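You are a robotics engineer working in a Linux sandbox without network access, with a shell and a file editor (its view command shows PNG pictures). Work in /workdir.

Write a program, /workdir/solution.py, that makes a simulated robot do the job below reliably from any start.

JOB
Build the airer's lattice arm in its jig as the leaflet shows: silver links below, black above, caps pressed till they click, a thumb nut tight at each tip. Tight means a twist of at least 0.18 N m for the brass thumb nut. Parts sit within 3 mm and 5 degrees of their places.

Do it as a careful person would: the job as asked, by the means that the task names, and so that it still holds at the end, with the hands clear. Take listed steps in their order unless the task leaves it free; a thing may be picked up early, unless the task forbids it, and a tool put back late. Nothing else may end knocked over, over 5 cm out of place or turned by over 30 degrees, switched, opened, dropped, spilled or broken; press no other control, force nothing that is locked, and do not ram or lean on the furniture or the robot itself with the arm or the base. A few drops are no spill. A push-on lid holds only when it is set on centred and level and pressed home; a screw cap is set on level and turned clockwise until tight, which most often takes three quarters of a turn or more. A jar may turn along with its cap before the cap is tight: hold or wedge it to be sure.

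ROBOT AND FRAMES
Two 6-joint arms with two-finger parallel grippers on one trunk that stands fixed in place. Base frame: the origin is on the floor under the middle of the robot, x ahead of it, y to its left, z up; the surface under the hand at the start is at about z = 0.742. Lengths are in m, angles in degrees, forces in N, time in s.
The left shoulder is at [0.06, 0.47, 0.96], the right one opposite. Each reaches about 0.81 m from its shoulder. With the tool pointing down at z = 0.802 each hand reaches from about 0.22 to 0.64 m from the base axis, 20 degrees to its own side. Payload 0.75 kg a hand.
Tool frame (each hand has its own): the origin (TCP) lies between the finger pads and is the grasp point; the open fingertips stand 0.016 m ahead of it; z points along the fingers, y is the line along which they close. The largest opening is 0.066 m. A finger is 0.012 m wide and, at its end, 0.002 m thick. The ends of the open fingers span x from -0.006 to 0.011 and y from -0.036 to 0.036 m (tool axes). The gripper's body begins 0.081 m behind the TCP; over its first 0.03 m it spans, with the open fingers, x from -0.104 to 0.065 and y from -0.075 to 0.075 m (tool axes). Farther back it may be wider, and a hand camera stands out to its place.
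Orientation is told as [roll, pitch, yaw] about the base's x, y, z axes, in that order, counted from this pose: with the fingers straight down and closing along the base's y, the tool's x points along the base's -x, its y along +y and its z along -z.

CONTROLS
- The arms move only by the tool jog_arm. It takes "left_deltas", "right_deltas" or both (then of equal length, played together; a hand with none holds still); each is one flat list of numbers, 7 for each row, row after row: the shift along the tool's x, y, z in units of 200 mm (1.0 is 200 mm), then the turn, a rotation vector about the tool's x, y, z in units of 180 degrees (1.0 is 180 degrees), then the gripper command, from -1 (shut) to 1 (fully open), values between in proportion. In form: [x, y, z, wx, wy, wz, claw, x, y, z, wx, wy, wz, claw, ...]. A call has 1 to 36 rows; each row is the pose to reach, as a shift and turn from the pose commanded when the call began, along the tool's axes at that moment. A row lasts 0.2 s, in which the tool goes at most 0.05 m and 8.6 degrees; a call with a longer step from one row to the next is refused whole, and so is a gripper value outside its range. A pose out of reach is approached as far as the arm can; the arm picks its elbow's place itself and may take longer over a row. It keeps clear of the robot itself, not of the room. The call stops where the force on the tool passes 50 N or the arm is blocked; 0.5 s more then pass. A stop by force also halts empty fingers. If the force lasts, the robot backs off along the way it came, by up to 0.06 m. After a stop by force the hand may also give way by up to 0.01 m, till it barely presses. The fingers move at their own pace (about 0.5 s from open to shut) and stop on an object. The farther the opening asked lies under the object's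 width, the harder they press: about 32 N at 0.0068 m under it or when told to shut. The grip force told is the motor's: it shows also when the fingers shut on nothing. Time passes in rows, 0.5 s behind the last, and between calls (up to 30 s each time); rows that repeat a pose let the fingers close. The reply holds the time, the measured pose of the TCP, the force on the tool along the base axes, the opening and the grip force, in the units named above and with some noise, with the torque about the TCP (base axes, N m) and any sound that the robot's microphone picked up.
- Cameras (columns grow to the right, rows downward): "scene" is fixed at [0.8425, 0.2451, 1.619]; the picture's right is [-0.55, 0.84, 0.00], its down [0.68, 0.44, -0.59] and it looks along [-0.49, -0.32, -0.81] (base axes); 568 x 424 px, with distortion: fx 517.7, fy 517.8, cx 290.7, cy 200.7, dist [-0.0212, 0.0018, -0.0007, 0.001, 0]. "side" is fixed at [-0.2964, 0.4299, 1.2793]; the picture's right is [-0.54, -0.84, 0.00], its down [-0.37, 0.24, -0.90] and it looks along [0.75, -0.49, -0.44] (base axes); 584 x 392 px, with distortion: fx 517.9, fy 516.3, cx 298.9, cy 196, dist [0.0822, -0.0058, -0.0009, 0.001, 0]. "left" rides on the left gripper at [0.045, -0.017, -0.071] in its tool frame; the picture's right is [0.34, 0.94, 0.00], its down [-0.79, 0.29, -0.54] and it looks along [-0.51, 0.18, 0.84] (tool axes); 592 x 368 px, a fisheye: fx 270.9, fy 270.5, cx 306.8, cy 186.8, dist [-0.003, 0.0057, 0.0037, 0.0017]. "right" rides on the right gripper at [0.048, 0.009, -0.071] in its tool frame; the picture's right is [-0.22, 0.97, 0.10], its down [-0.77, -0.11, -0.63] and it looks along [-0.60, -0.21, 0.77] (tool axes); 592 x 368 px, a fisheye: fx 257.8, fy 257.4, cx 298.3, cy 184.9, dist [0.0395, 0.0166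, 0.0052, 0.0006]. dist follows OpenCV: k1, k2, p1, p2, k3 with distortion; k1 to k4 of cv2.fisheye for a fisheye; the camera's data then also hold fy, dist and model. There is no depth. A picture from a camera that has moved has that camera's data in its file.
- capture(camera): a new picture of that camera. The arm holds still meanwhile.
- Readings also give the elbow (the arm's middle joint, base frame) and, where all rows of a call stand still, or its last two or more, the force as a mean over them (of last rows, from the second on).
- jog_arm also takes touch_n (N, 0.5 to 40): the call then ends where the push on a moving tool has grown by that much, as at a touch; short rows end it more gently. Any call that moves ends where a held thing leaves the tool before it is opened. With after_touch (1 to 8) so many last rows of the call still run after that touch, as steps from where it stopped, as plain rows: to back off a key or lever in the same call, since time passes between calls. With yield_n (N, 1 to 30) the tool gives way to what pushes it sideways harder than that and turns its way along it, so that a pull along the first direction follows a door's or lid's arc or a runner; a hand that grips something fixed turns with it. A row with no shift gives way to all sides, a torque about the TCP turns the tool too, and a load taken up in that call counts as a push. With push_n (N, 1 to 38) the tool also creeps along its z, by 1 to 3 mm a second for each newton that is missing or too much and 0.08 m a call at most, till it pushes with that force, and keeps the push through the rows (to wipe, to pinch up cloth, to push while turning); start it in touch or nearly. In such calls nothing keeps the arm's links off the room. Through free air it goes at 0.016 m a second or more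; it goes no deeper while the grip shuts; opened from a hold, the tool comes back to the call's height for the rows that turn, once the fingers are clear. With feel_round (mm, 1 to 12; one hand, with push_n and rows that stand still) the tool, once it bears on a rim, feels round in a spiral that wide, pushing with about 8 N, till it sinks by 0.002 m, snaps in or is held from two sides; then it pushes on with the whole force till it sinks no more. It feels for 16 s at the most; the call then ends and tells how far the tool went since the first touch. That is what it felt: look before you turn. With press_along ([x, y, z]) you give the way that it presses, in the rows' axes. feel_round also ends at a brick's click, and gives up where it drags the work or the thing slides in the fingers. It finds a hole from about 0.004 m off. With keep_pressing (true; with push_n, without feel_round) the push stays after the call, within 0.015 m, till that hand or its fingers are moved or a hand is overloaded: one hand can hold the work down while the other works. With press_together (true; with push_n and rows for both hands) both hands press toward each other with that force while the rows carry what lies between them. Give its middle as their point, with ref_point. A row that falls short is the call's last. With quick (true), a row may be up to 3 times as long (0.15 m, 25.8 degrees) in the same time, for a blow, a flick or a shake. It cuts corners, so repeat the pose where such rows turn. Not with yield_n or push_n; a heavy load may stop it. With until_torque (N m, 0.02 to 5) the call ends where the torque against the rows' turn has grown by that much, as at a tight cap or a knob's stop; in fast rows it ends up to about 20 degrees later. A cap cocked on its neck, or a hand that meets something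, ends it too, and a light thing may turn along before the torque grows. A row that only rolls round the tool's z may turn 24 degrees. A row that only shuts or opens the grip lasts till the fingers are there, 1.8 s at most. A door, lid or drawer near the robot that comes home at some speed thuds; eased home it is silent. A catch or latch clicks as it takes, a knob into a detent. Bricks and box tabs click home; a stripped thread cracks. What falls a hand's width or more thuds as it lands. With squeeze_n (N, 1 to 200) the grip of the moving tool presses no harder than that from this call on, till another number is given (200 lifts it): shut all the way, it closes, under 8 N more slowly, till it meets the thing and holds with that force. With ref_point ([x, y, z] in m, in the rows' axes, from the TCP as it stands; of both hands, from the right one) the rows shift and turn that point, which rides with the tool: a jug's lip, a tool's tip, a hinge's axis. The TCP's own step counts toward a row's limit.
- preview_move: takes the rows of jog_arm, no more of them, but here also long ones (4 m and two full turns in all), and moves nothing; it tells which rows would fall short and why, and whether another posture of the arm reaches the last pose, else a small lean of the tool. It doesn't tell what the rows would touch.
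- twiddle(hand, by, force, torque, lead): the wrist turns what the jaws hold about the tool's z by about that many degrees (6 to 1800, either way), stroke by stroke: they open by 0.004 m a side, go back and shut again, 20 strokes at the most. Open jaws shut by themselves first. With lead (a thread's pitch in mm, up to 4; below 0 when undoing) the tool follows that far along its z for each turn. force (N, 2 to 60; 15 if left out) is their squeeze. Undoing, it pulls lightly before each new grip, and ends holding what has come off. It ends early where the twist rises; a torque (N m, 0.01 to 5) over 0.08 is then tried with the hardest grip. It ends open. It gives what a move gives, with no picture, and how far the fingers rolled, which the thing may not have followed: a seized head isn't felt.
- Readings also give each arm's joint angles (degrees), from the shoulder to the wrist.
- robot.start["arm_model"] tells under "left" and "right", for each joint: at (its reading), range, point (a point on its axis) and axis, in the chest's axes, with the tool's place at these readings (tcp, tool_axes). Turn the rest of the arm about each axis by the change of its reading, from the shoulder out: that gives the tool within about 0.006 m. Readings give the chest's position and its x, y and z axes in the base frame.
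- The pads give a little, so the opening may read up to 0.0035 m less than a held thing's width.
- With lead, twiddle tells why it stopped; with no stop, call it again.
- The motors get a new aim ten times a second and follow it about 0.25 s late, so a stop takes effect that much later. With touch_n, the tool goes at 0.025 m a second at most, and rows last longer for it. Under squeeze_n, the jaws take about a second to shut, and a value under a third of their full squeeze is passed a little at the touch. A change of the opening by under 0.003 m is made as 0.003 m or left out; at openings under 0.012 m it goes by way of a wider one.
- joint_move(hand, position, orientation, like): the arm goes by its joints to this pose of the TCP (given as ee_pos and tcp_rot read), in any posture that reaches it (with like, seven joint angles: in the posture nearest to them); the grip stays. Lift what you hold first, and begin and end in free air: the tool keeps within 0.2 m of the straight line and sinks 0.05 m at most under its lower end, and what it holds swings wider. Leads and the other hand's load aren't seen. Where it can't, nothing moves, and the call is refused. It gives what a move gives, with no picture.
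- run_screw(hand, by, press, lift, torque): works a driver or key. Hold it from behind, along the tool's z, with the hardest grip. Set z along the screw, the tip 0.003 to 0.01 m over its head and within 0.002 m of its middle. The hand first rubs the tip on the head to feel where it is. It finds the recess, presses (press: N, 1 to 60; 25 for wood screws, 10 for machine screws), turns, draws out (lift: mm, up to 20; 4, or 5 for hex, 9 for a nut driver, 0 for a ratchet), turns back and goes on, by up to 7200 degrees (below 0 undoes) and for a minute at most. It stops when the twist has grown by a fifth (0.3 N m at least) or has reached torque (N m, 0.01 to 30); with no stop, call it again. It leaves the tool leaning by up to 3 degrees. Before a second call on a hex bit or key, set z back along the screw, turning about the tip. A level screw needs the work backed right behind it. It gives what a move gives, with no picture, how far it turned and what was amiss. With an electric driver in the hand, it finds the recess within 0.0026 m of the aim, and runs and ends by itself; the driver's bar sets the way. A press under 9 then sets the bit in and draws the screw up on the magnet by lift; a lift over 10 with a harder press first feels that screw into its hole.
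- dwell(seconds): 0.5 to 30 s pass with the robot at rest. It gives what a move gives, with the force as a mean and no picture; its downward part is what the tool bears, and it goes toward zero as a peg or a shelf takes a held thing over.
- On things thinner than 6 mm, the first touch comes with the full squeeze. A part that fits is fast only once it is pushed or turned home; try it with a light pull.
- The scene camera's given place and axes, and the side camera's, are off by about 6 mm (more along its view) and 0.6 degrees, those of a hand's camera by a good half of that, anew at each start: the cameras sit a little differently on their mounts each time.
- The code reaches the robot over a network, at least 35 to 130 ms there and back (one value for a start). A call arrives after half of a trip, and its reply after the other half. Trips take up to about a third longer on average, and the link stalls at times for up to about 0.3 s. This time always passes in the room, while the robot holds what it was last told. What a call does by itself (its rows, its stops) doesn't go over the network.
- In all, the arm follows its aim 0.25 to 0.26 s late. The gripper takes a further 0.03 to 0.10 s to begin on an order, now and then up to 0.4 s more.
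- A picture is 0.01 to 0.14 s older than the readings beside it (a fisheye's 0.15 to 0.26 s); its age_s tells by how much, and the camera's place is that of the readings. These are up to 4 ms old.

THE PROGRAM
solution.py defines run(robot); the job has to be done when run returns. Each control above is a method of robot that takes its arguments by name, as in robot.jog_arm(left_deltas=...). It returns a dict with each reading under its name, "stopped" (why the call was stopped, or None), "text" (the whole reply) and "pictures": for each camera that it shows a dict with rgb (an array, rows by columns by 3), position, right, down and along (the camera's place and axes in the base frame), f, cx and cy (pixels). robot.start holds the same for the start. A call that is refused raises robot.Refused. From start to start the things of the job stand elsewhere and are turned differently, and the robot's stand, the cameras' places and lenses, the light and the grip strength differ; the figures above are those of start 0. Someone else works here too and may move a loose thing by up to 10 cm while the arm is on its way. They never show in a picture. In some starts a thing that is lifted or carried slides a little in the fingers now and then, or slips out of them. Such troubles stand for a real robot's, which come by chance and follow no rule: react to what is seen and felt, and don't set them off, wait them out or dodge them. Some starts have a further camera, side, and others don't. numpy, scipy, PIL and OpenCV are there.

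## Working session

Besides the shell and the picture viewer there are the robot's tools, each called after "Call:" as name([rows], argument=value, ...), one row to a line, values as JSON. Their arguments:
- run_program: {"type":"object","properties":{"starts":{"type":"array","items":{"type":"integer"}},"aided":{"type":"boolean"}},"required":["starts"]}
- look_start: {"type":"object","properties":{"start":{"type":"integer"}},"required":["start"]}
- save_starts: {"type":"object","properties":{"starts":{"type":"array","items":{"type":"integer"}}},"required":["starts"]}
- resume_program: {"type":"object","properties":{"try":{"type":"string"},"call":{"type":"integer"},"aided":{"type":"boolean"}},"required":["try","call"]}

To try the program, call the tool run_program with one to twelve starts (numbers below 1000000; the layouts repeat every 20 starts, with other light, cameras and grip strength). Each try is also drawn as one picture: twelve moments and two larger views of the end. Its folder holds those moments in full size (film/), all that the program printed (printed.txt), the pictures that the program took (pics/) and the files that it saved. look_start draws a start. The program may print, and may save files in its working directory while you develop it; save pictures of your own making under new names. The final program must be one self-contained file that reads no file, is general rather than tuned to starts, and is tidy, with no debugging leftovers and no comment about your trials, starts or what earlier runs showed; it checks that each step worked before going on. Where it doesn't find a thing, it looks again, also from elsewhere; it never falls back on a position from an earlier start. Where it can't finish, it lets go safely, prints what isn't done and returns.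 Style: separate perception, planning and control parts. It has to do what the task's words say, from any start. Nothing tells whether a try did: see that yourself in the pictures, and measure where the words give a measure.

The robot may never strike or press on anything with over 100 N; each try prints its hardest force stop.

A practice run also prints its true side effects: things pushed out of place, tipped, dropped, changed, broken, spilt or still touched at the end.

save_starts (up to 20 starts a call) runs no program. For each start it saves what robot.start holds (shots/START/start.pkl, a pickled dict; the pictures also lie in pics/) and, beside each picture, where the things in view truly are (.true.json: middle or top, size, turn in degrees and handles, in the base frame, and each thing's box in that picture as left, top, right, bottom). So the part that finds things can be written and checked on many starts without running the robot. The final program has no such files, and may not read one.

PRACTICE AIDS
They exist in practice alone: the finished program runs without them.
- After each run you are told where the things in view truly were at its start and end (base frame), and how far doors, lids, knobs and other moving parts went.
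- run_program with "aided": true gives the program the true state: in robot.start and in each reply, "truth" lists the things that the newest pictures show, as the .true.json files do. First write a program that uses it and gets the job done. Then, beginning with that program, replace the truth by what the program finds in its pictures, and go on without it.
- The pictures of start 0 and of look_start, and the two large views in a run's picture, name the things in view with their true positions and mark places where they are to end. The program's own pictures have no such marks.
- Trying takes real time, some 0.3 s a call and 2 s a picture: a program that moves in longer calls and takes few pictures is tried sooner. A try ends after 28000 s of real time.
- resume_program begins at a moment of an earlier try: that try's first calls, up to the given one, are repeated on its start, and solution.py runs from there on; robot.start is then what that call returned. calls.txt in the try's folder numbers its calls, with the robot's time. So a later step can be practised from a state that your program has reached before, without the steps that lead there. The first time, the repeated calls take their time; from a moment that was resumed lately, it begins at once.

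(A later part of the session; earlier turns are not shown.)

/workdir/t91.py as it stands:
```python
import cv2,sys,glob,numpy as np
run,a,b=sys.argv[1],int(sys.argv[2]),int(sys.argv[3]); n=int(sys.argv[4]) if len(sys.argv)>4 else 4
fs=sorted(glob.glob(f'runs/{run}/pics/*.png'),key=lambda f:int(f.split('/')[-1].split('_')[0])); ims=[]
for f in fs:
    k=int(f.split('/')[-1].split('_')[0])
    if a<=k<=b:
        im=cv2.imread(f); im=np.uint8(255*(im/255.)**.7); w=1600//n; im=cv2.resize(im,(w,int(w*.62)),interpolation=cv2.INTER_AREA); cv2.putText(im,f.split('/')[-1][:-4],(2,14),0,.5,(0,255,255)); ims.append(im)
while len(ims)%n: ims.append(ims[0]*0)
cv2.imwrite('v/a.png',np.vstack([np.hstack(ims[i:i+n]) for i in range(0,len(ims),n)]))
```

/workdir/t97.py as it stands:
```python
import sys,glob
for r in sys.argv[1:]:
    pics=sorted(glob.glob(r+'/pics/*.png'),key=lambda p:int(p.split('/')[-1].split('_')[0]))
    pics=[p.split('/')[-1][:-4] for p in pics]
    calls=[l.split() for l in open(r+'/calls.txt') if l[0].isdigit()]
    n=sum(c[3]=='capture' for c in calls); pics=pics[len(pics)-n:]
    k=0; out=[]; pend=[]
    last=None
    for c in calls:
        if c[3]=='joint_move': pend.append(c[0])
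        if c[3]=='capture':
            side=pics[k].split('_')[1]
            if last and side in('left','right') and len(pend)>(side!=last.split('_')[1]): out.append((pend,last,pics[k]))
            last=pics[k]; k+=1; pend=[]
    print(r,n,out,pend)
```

View /workdir/v/s82.png

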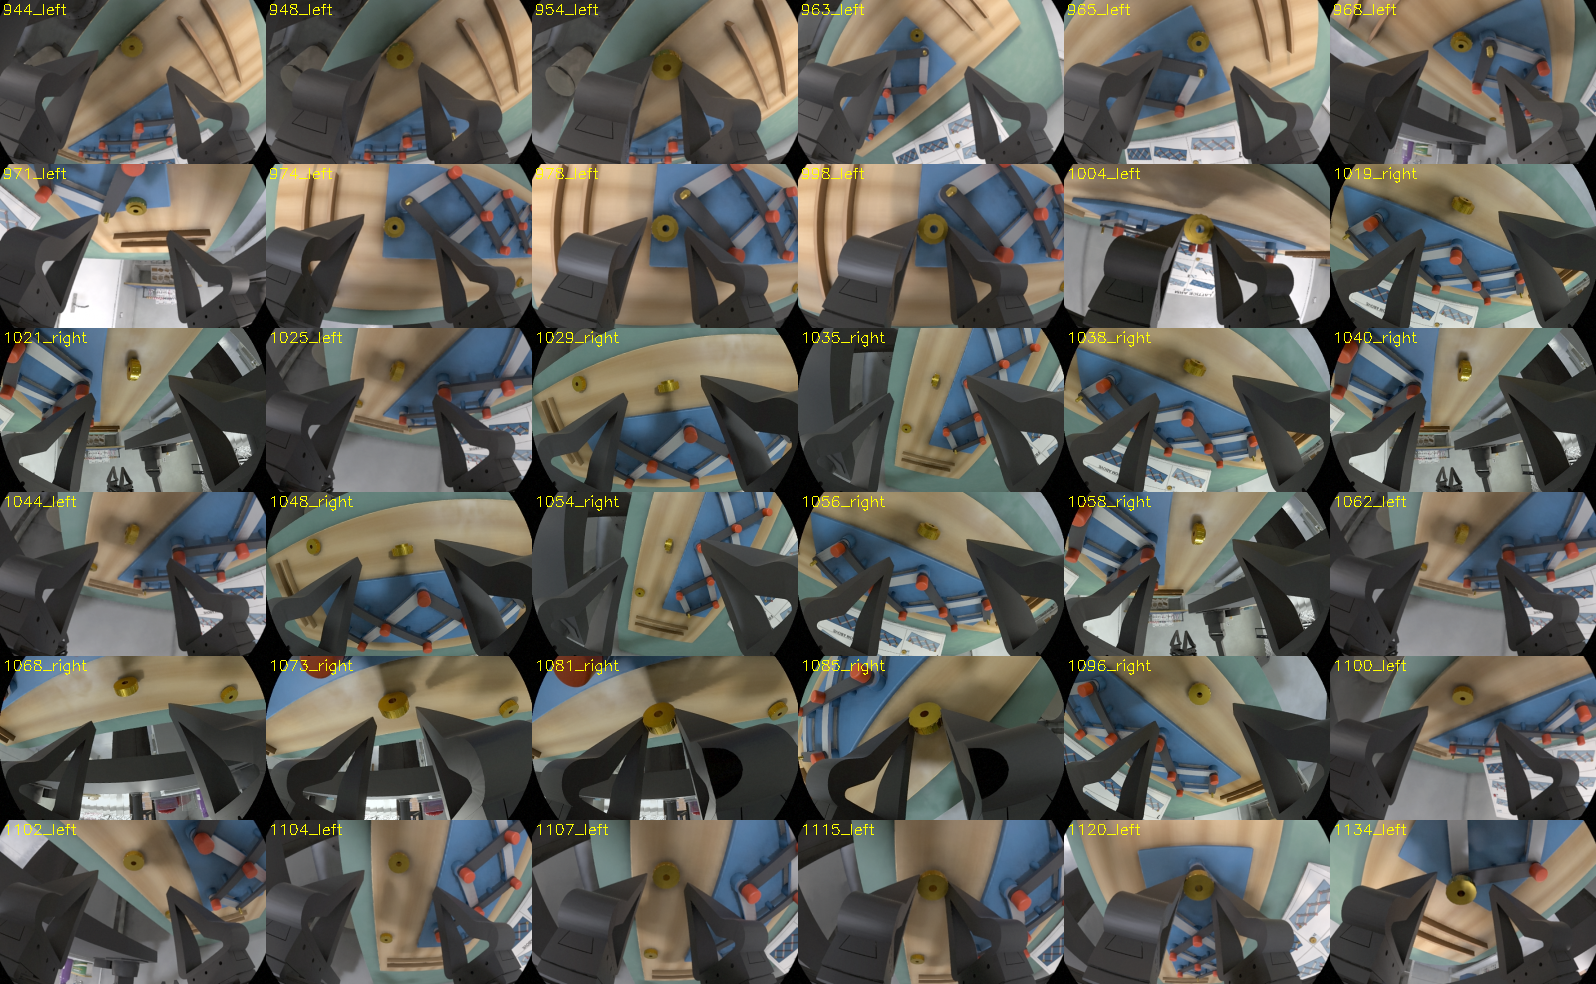

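View /workdir/v/s89.png

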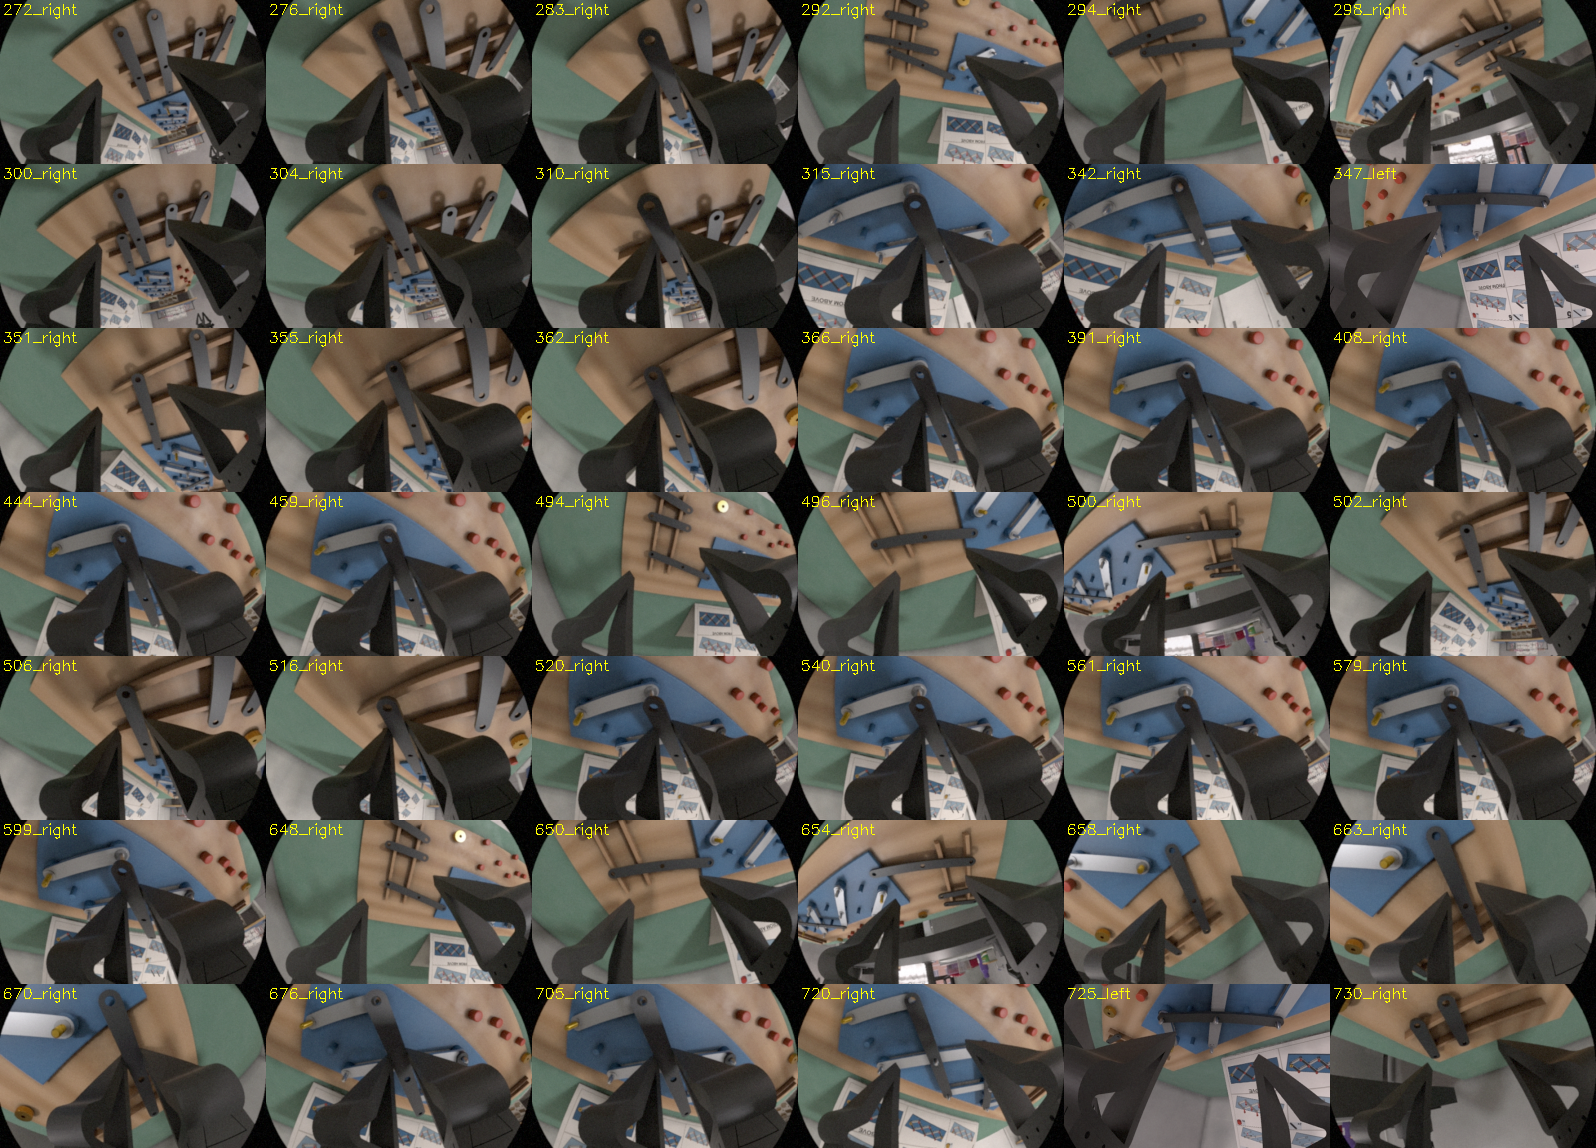

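Call:
run_program(starts=[93,94,95,96,97,98,99,100])

```text
start 93: the simulator could not run this start; take another

start 94: the simulator could not run this start; take another

start 95: the simulator could not run this start; take another

start 96: the simulator could not run this start; take another

start 97: the simulator could not run this start; take another

start 98: the simulator could not run this start; take another

start 99: the simulator could not run this start; take another

start 100: the simulator could not run this start; take another
```

```bash
cd /workdir && cmp solution.py final_v10.py && echo same; df -h /workdir /tmp; du -sh runs; ls runs | tail -10; free -g
```

```text
same
Filesystem      Size  Used Avail Use% Mounted on
/dev/vda        252G   17G   66G  20% /
/dev/vda        252G   17G   66G  20% /
14G	runs
049_start91
049_start92
050_start100
050_start93
050_start94
050_start95
050_start96
050_start97
050_start98
050_start99
               total        used        free      shared  buff/cache   available
Mem:               3           0           3           0           0           3
Swap:              0           0           0
```

```bash
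cd /workdir && for r in runs/050_*; do echo $r $(ls $r) $(ls $r/pics 2>/dev/null | wc -l); tail -n 2 $r/printed.txt $r/calls.txt 2>/dev/null; done
```

```text
runs/050_start100 pics printed.txt solution.py 256
==> runs/050_start100/printed.txt <==
runs/050_start93 pics printed.txt solution.py 278
==> runs/050_start93/printed.txt <==
runs/050_start94 pics printed.txt solution.py 276
==> runs/050_start94/printed.txt <==
runs/050_start95 pics printed.txt solution.py 296
==> runs/050_start95/printed.txt <==
runs/050_start96 pics printed.txt solution.py 278
==> runs/050_start96/printed.txt <==
runs/050_start97 pics printed.txt solution.py 252
==> runs/050_start97/printed.txt <==
runs/050_start98 pics printed.txt solution.py 318
==> runs/050_start98/printed.txt <==
runs/050_start99 pics printed.txt solution.py 256
==> runs/050_start99/printed.txt <==
```

Call:
run_program(starts=[113,114,115,116])

```text
start 113: the program ran to its end; ended at 1721 s after 1250 calls; force stops 0; side effects: none; picture: runs/051_start113/film.png
truly, at the start (base frame, m): long silver link middle [0.534, 0.262, 0.773], turned 91.0 degrees; long silver link middle [0.454, 0.276, 0.773], turned -100.0 degrees; short silver link middle [0.421, 0.268, 0.774], turned 80.0 degrees; short silver link middle [0.371, 0.279, 0.774], turned 85.0 degrees; long black link middle [0.464, -0.324, 0.768], turned 75.0 degrees; long black link middle [0.416, -0.324, 0.768], turned 70.0 degrees; short black link middle [0.369, -0.316, 0.768], turned 71.0 degrees; short black link middle [0.321, -0.313, 0.768], turned 72.0 degrees; red pivot cap middle [0.333, 0.091, 0.758], turned -153.0 degrees; red pivot cap middle [0.312, -0.003, 0.758], turned -14.0 degrees; red pivot cap middle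 [0.314, -0.103, 0.758], turned -122.0 degrees; red pivot cap middle [0.274, -0.173, 0.747], turned -97.0 degrees; red pivot cap middle [0.379, 0.125, 0.758], turned 47.0 degrees; red pivot cap middle [0.366, -0.001, 0.758], turned -78.0 degrees; brass thumb nut middle [0.382, 0.164, 0.758], turned 148.0 degrees; red pivot cap middle [0.373, -0.047, 0.758], turned -68.0 degrees
truly, at the end (base frame, m): long silver link middle [0.463, -0.087, 0.779], turned 125.0 degrees; long silver link middle [0.473, 0.03, 0.779], turned -55.0 degrees; short silver link middle [0.505, 0.114, 0.78], turned -56.0 degrees; short silver link middle [0.43, -0.172, 0.78], turned 124.0 degrees; long black link middle [0.463, -0.087, 0.779], turned 45.0 degrees; long black link middle [0.473, 0.029, 0.779], turned 45.0 degrees; short black link middle [0.457, 0.119, 0.779], turned 44.0 degrees; short black link middle [0.479, -0.176, 0.779], turned 44.0 degrees; red pivot cap middle [0.43, 0.092, 0.788], turned -50.0 degrees; red pivot cap middle [0.516, -0.033, 0.788], turned -46.0 degrees; red pivot cap middle [0.506, -0.15, 0.788], turned -136.0 degrees; red pivot cap middle [0.527, 0.083, 0.788], turned 61.0 degrees; red pivot cap middle [0.473, 0.03, 0.788], turned -65.0 degrees; brass thumb nut middle [0.484, 0.145, 0.787], turned -135.0 degrees; red pivot cap middle [0.419, -0.025, 0.788], turned -72.0 degrees; brass thumb nut middle [0.451, -0.203, 0.787], turned -88.0 degrees
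The lattice arm is built: 8 links seated, 8 caps clicked, 2 thumb nuts tight.

start 114: the program ran to its end; ended at 1760 s after 1224 calls; force stops 0; side effects: none; picture: runs/051_start114/film.png
truly, at the start (base frame, m): long silver link middle [0.517, 0.318, 0.777], turned 92.0 degrees; long silver link middle [0.469, 0.326, 0.777], turned 87.0 degrees; short silver link middle [0.422, 0.329, 0.778], turned 66.0 degrees; short silver link middle [0.376, 0.332, 0.778], turned 87.0 degrees; long black link middle [0.481, -0.298, 0.772], turned -91.0 degrees; long black link middle [0.436, -0.301, 0.772], turned -77.0 degrees; short black link middle [0.388, -0.3, 0.772], turned 78.0 degrees; short black link middle [0.337, -0.29, 0.772], turned -92.0 degrees; red pivot cap middle [0.323, 0.11, 0.763], turned -50.0 degrees; red pivot cap middle [0.308, 0.076, 0.751], turned 53.0 degrees; red pivot cap middle [0.291, 0.027, 0.751], turned 46.0 degrees; red pivot cap middle [0.291, -0.077, 0.751], turned 68.0 degrees; red pivot cap middle [0.388, 0.139, 0.763], turned 2.0 degrees; red pivot cap middle [0.384, 0.043, 0.763], turned -132.0 degrees; brass thumb nut middle [0.352, 0.167, 0.762], turned 22.0 degrees; red pivot cap middle [0.366, -0.019, 0.763], turned -111.0 degrees
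truly, at the end (base frame, m): long silver link middle [0.473, -0.044, 0.782], turned 126.0 degrees; long silver link middle [0.48, 0.068, 0.782], turned 126.0 degrees; short silver link middle [0.508, 0.148, 0.784], turned -54.0 degrees; short silver link middle [0.444, -0.125, 0.784], turned 126.0 degrees; long black link middle [0.48, 0.067, 0.783], turned -134.0 degrees; long black link middle [0.473, -0.043, 0.783], turned -134.0 degrees; short black link middle [0.462, 0.152, 0.783], turned -135.0 degrees; short black link middle [0.491, -0.128, 0.783], turned -134.0 degrees; red pivot cap middle [0.437, 0.126, 0.791], turned 39.0 degrees; red pivot cap middle [0.48, 0.068, 0.791], turned 9.0 degrees; red pivot cap middle [0.43, 0.015, 0.791], turned 30.0 degrees; red pivot cap middle [0.515, -0.102, 0.791], turned 64.0 degrees; red pivot cap middle [0.529, 0.119, 0.791], turned 18.0 degrees; red pivot cap middle [0.523, 0.009, 0.791], turned -148.0 degrees; brass thumb nut middle [0.487, 0.178, 0.79], turned 147.0 degrees; red pivot cap middle [0.473, -0.044, 0.791], turned -120.0 degrees
The lattice arm is built: 8 links seated, 8 caps clicked, 2 thumb nuts tight.

start 115: the program ran to its end; ended at 1891 s after 1349 calls; force stops 0; side effects: none; picture: runs/051_start115/film.png
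truly, at the start (base frame, m): long silver link middle [0.49, 0.295, 0.764], turned 83.0 degrees; long silver link middle [0.451, 0.284, 0.764], turned 82.0 degrees; short silver link middle [0.4, 0.296, 0.765], turned 77.0 degrees; short silver link middle [0.334, 0.3, 0.765], turned 72.0 degrees; long black link middle [0.484, -0.307, 0.758], turned -81.0 degrees; long black link middle [0.438, -0.308, 0.758], turned 92.0 degrees; short black link middle [0.39, -0.313, 0.758], turned -75.0 degrees; short black link middle [0.343, -0.313, 0.758], turned -59.0 degrees; red pivot cap middle [0.287, 0.126, 0.738], turned -127.0 degrees; red pivot cap middle [0.292, 0.011, 0.738], turned 139.0 degrees; red pivot cap middle [0.323, -0.062, 0.75], turned 117.0 degrees; red pivot cap middle [0.255, -0.152, 0.739], turned -161.0 degrees; red pivot cap middle [0.341, 0.101, 0.75], turned -136.0 degrees; red pivot cap middle [0.358, -0.001, 0.75], turned -61.0 degrees; brass thumb nut middle [0.333, 0.214, 0.749], turned 70.0 degrees; red pivot cap middle [0.359, -0.06, 0.75], turned 84.0 degrees
truly, at the end (base frame, m): long silver link middle [0.463, -0.075, 0.772], turned 129.0 degrees; long silver link middle [0.465, 0.05, 0.772], turned 129.0 degrees; short silver link middle [0.493, 0.143, 0.773], turned -51.0 degrees; short silver link middle [0.436, -0.168, 0.773], turned 129.0 degrees; long black link middle [0.465, 0.05, 0.772], turned -131.0 degrees; long black link middle [0.464, -0.074, 0.772], turned 49.0 degrees; short black link middle [0.44, 0.144, 0.772], turned 49.0 degrees; short black link middle [0.488, -0.169, 0.772], turned -131.0 degrees; red pivot cap middle [0.518, 0.111, 0.782], turned 168.0 degrees; red pivot cap middle [0.516, -0.013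, 0.782], turned -175.0 degrees; red pivot cap middle [0.514, -0.138, 0.782], turned 101.0 degrees; red pivot cap middle [0.465, 0.05, 0.782], turned -78.0 degrees; red pivot cap middle [0.413, 0.113, 0.782], turned -46.0 degrees; red pivot cap middle [0.412, -0.011, 0.782], turned -65.0 degrees; brass thumb nut middle [0.468, 0.175, 0.781], turned 157.0 degrees; red pivot cap middle [0.463, -0.075, 0.782], turned 68.0 degrees
The lattice arm is built: 8 links seated, 8 caps clicked, 2 thumb nuts tight.

start 116: the program ran to its end; ended at 2457 s after 1712 calls; force stops 0; side effects: none; picture: runs/051_start116/film.png
truly, at the start (base frame, m): long silver link middle [0.438, 0.397, 0.762], turned 84.0 degrees; long silver link middle [0.392, 0.391, 0.762], turned 94.0 degrees; short silver link middle [0.326, 0.396, 0.763], turned 101.0 degrees; short silver link middle [0.291, 0.388, 0.763], turned 96.0 degrees; long black link middle [0.495, -0.204, 0.757], turned 84.0 degrees; long black link middle [0.442, -0.208, 0.757], turned 92.0 degrees; short black link middle [0.397, -0.217, 0.757], turned -82.0 degrees; short black link middle [0.35, -0.221, 0.757], turned -84.0 degrees; red pivot cap middle [0.263, 0.06, 0.737], turned -71.0 degrees; red pivot cap middle [0.257, 0.112, 0.737], turned -128.0 degrees; red pivot cap middle [0.302, 0.052, 0.748], turned -154.0 degrees; red pivot cap middle [0.305, -0.031, 0.748], turned 163.0 degrees; red pivot cap middle [0.286, 0.218, 0.748], turned 103.0 degrees; red pivot cap middle [0.298, 0.11, 0.748], turned -86.0 degrees; brass thumb nut middle [0.273, 0.291, 0.748], turned -49.0 degrees; red pivot cap middle [0.33, 0.045, 0.748], turned 31.0 degrees
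truly, at the end (base frame, m): long silver link middle [0.416, 0.061, 0.77], turned 142.0 degrees; long silver link middle [0.39, 0.175, 0.767], turned 143.0 degrees; short silver link middle [0.394, 0.266, 0.765], turned -38.0 degrees; short silver link middle [0.414, -0.031, 0.77], turned 141.0 degrees; long black link middle [0.39, 0.175, 0.768], turned 63.0 degrees; long black link middle [0.417, 0.062, 0.77], turned 64.0 degrees; short black link middle [0.46, -0.02, 0.771], turned -114.0 degrees; short black link middle [0.347, 0.255, 0.763], turned 62.0 degrees; red pivot cap middle [0.45, 0.13, 0.78], turned -138.0 degrees; red pivot cap middle [0.329, 0.221, 0.772], turned 128.0 degrees; red pivot cap middle [0.356, 0.108, 0.778], turned 152.0 degrees; red pivot cap middle [0.384, -0.007, 0.778], turned 170.0 degrees; red pivot cap middle [0.424, 0.243, 0.775], turned -148.0 degrees; red pivot cap middle [0.389, 0.176, 0.776], turned -153.0 degrees; brass thumb nut middle [0.364, 0.29, 0.77], turned -150.0 degrees; red pivot cap middle [0.416, 0.061, 0.779], turned -25.0 degrees
Stopped: a thumb nut is on its stud but not tight.
Not fitted: 1 x thumb nut.
```

```bash
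cd /workdir; python t97.py runs/051_*; echo $(ls runs/051_start116/pics/*.png | sed 's/.*\///; s/.png//; s/_left/L/; s/_right/R/' | sort -n | tail -n +75 | tr '\n' ' '); python t91.py 051_start116 780 1400 8
```

```text
runs/051_start113 146 [] []
runs/051_start114 145 [] []
runs/051_start115 147 [] []
runs/051_start116 217 [(['1161'], '1212_right', '1226_right'), (['1224'], '1272_right', '1290_right'), (['1449'], '1495_right', '1518_right'), (['1517'], '1569_right', '1587_right'), (['1603'], '1644_right', '1674_right'), (['1639'], '1701_right', '1710_right')] ['1711']
449L 453L 486L 490L 496L 501L 525L 529L 535L 539L 566L 569L 574L 578L 603L 606L 613L 617L 649L 653L 662L 666L 695R 698R 704R 708R 734R 739R 744R 748R 785L 791L 793L 795L 798L 800L 804L 813L 817L 831L 845L 855L 864L 875L 907L 938L 948L 959R 962R 970R 974R 999R 1010R 1031R 1051R 1062R 1064R 1068L 1073R 1075R 1078R 1085R 1089R 1109R 1120R 1130R 1140R 1147R 1158R 1160R 1166R 1168R 1173L 1177R 1179R 1182R 1190R 1194R 1212R 1226R 1228R 1231R 1233R 1235R 1238R 1250R 1254R 1272R 1290R 1292R 1296L 1301R 1303R 1306R 1316R 1320R 1349R 1369R 1384R 1401R 1409R 1417R 1428R 1430R 1436R 1438R 1442L 1446R 1448R 1451R 1472R 1476R 1495R 1518R 1520R 1522R 1525R 1527R 1530R 1535R 1540R 1569R 1587R 1589R 1591R 1594R 1597R 1600R 1607R 1611R 1644R 1674R 1676R 1680L 1682L 1686R 1689R 1701R 1710R 1712R 1715R 1719L 1723R 1726R 1738R 1742R 1767R
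```

View /workdir/v/a.png

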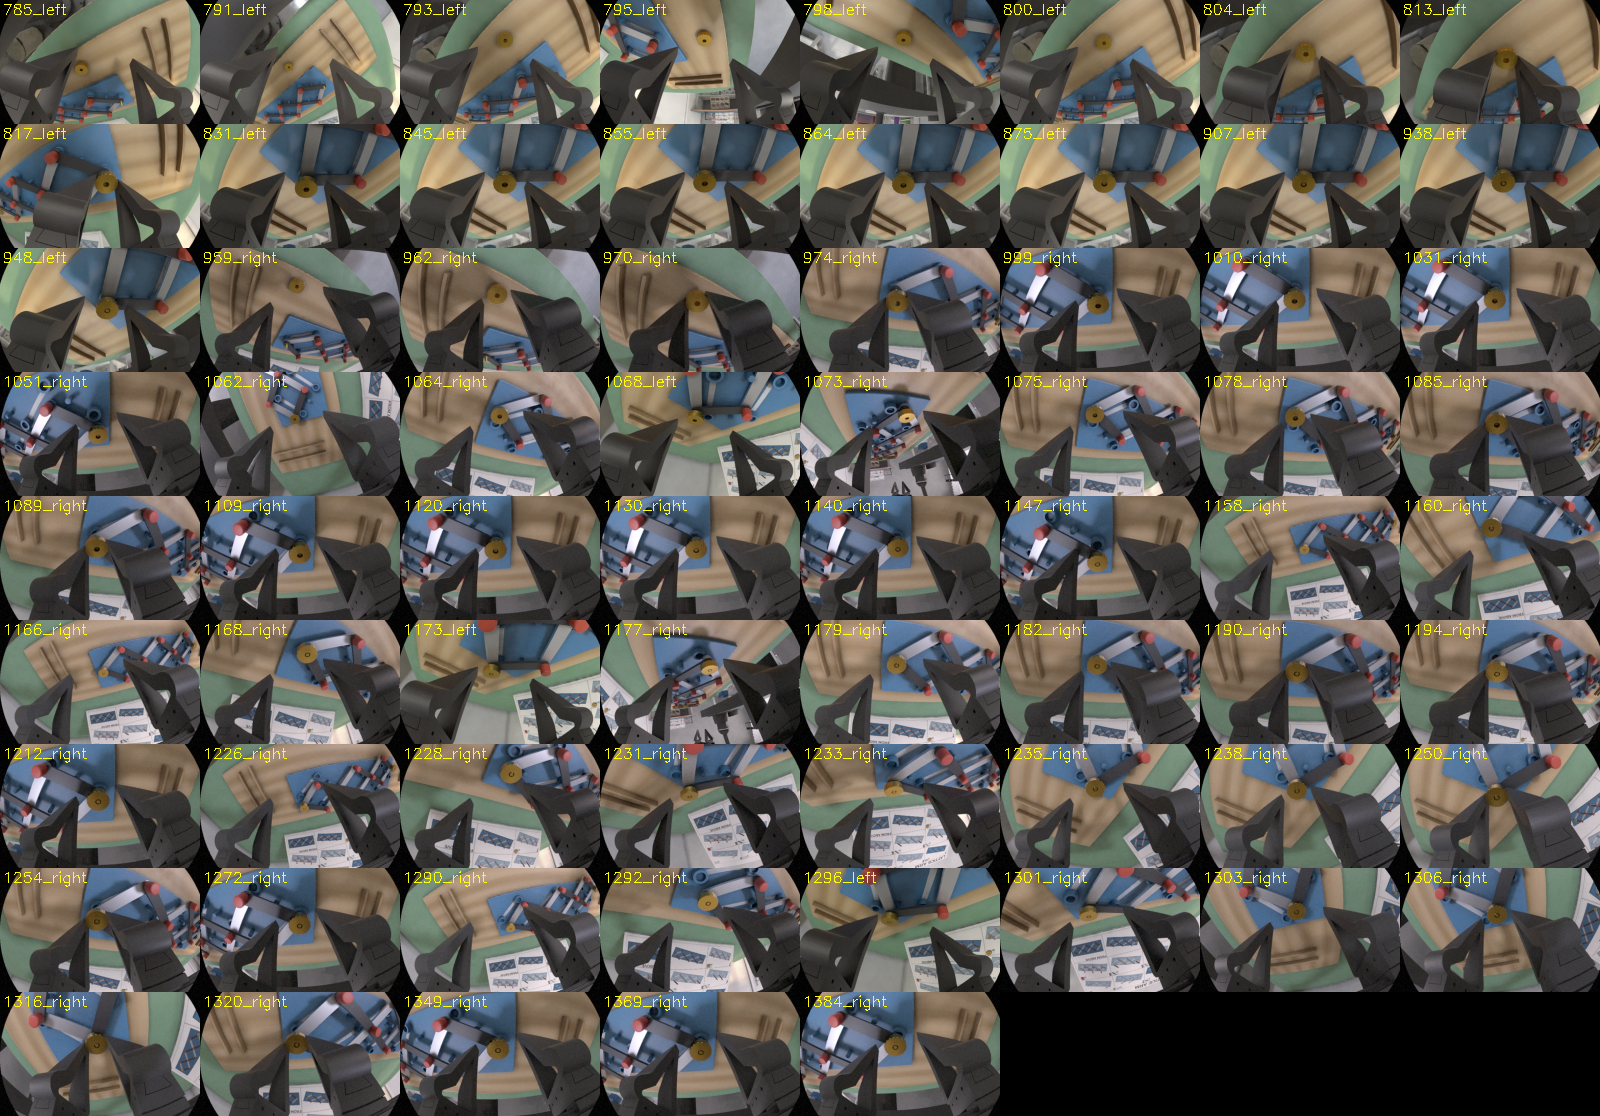

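```bash
cd /workdir && ls runs | tail -20 && cat t91.py && cat mk.sh && cat lg.sh
```

```text
049_start85
049_start86
049_start87
049_start88
049_start89
049_start90
049_start91
049_start92
050_start100
050_start93
050_start94
050_start95
050_start96
050_start97
050_start98
050_start99
051_start113
051_start114
051_start115
051_start116
import cv2,sys,glob,numpy as np
run,a,b=sys.argv[1],int(sys.argv[2]),int(sys.argv[3]); n=int(sys.argv[4]) if len(sys.argv)>4 else 4
fs=sorted(glob.glob(f'runs/{run}/pics/*.png'),key=lambda f:int(f.split('/')[-1].split('_')[0])); ims=[]
for f in fs:
    k=int(f.split('/')[-1].split('_')[0])
    if a<=k<=b:
        im=cv2.imread(f); im=np.uint8(255*(im/255.)**.7); w=1600//n; im=cv2.resize(im,(w,int(w*.62)),interpolation=cv2.INTER_AREA); cv2.putText(im,f.split('/')[-1][:-4],(2,14),0,.5,(0,255,255)); ims.append(im)
while len(ims)%n: ims.append(ims[0]*0)
cv2.imwrite('v/a.png',np.vstack([np.hstack(ims[i:i+n]) for i in range(0,len(ims),n)]))
#!/bin/bash
# mk.sh dev [SNAP STEPS] | mk.sh final
if [ "$1" = final ]; then
  cat src/*.py | grep -v -E '^\s*dbg\(|# dbg$' | cat -s | python -c "
import sys,re
s=sys.stdin.read()
s=re.sub(r'\n\n(?=(class |def |# ====.*\n# [A-Z]))','\n\n\n',s)
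s=re.sub(r'(\n    [^\n]*\n)\n(?=[A-Za-z#])(?!class |def )',lambda m:m.group(1)+'\n\n',s)
open('solution.py','w').write(s)"
else (cat src/*.py; echo "SNAP='$2'; STEPS=${3:-99}; DROP=${4:-0}"; cat rec.py) > solution.py; fi
python -c "import ast;ast.parse(open('solution.py').read())"
#!/bin/bash
# lg.sh RUN FROM TO [exclude-regex]
awk -F'[][]' -v a=$2 -v b=$3 '$2>=a && $2<=b' runs/$1/dev.txt | grep -v -E "TEXT [a-z_]+ \\['stops so far[^']*'\\] None" | grep -v -E "${4:-settle}" | cut -c1-${W:-190}
```

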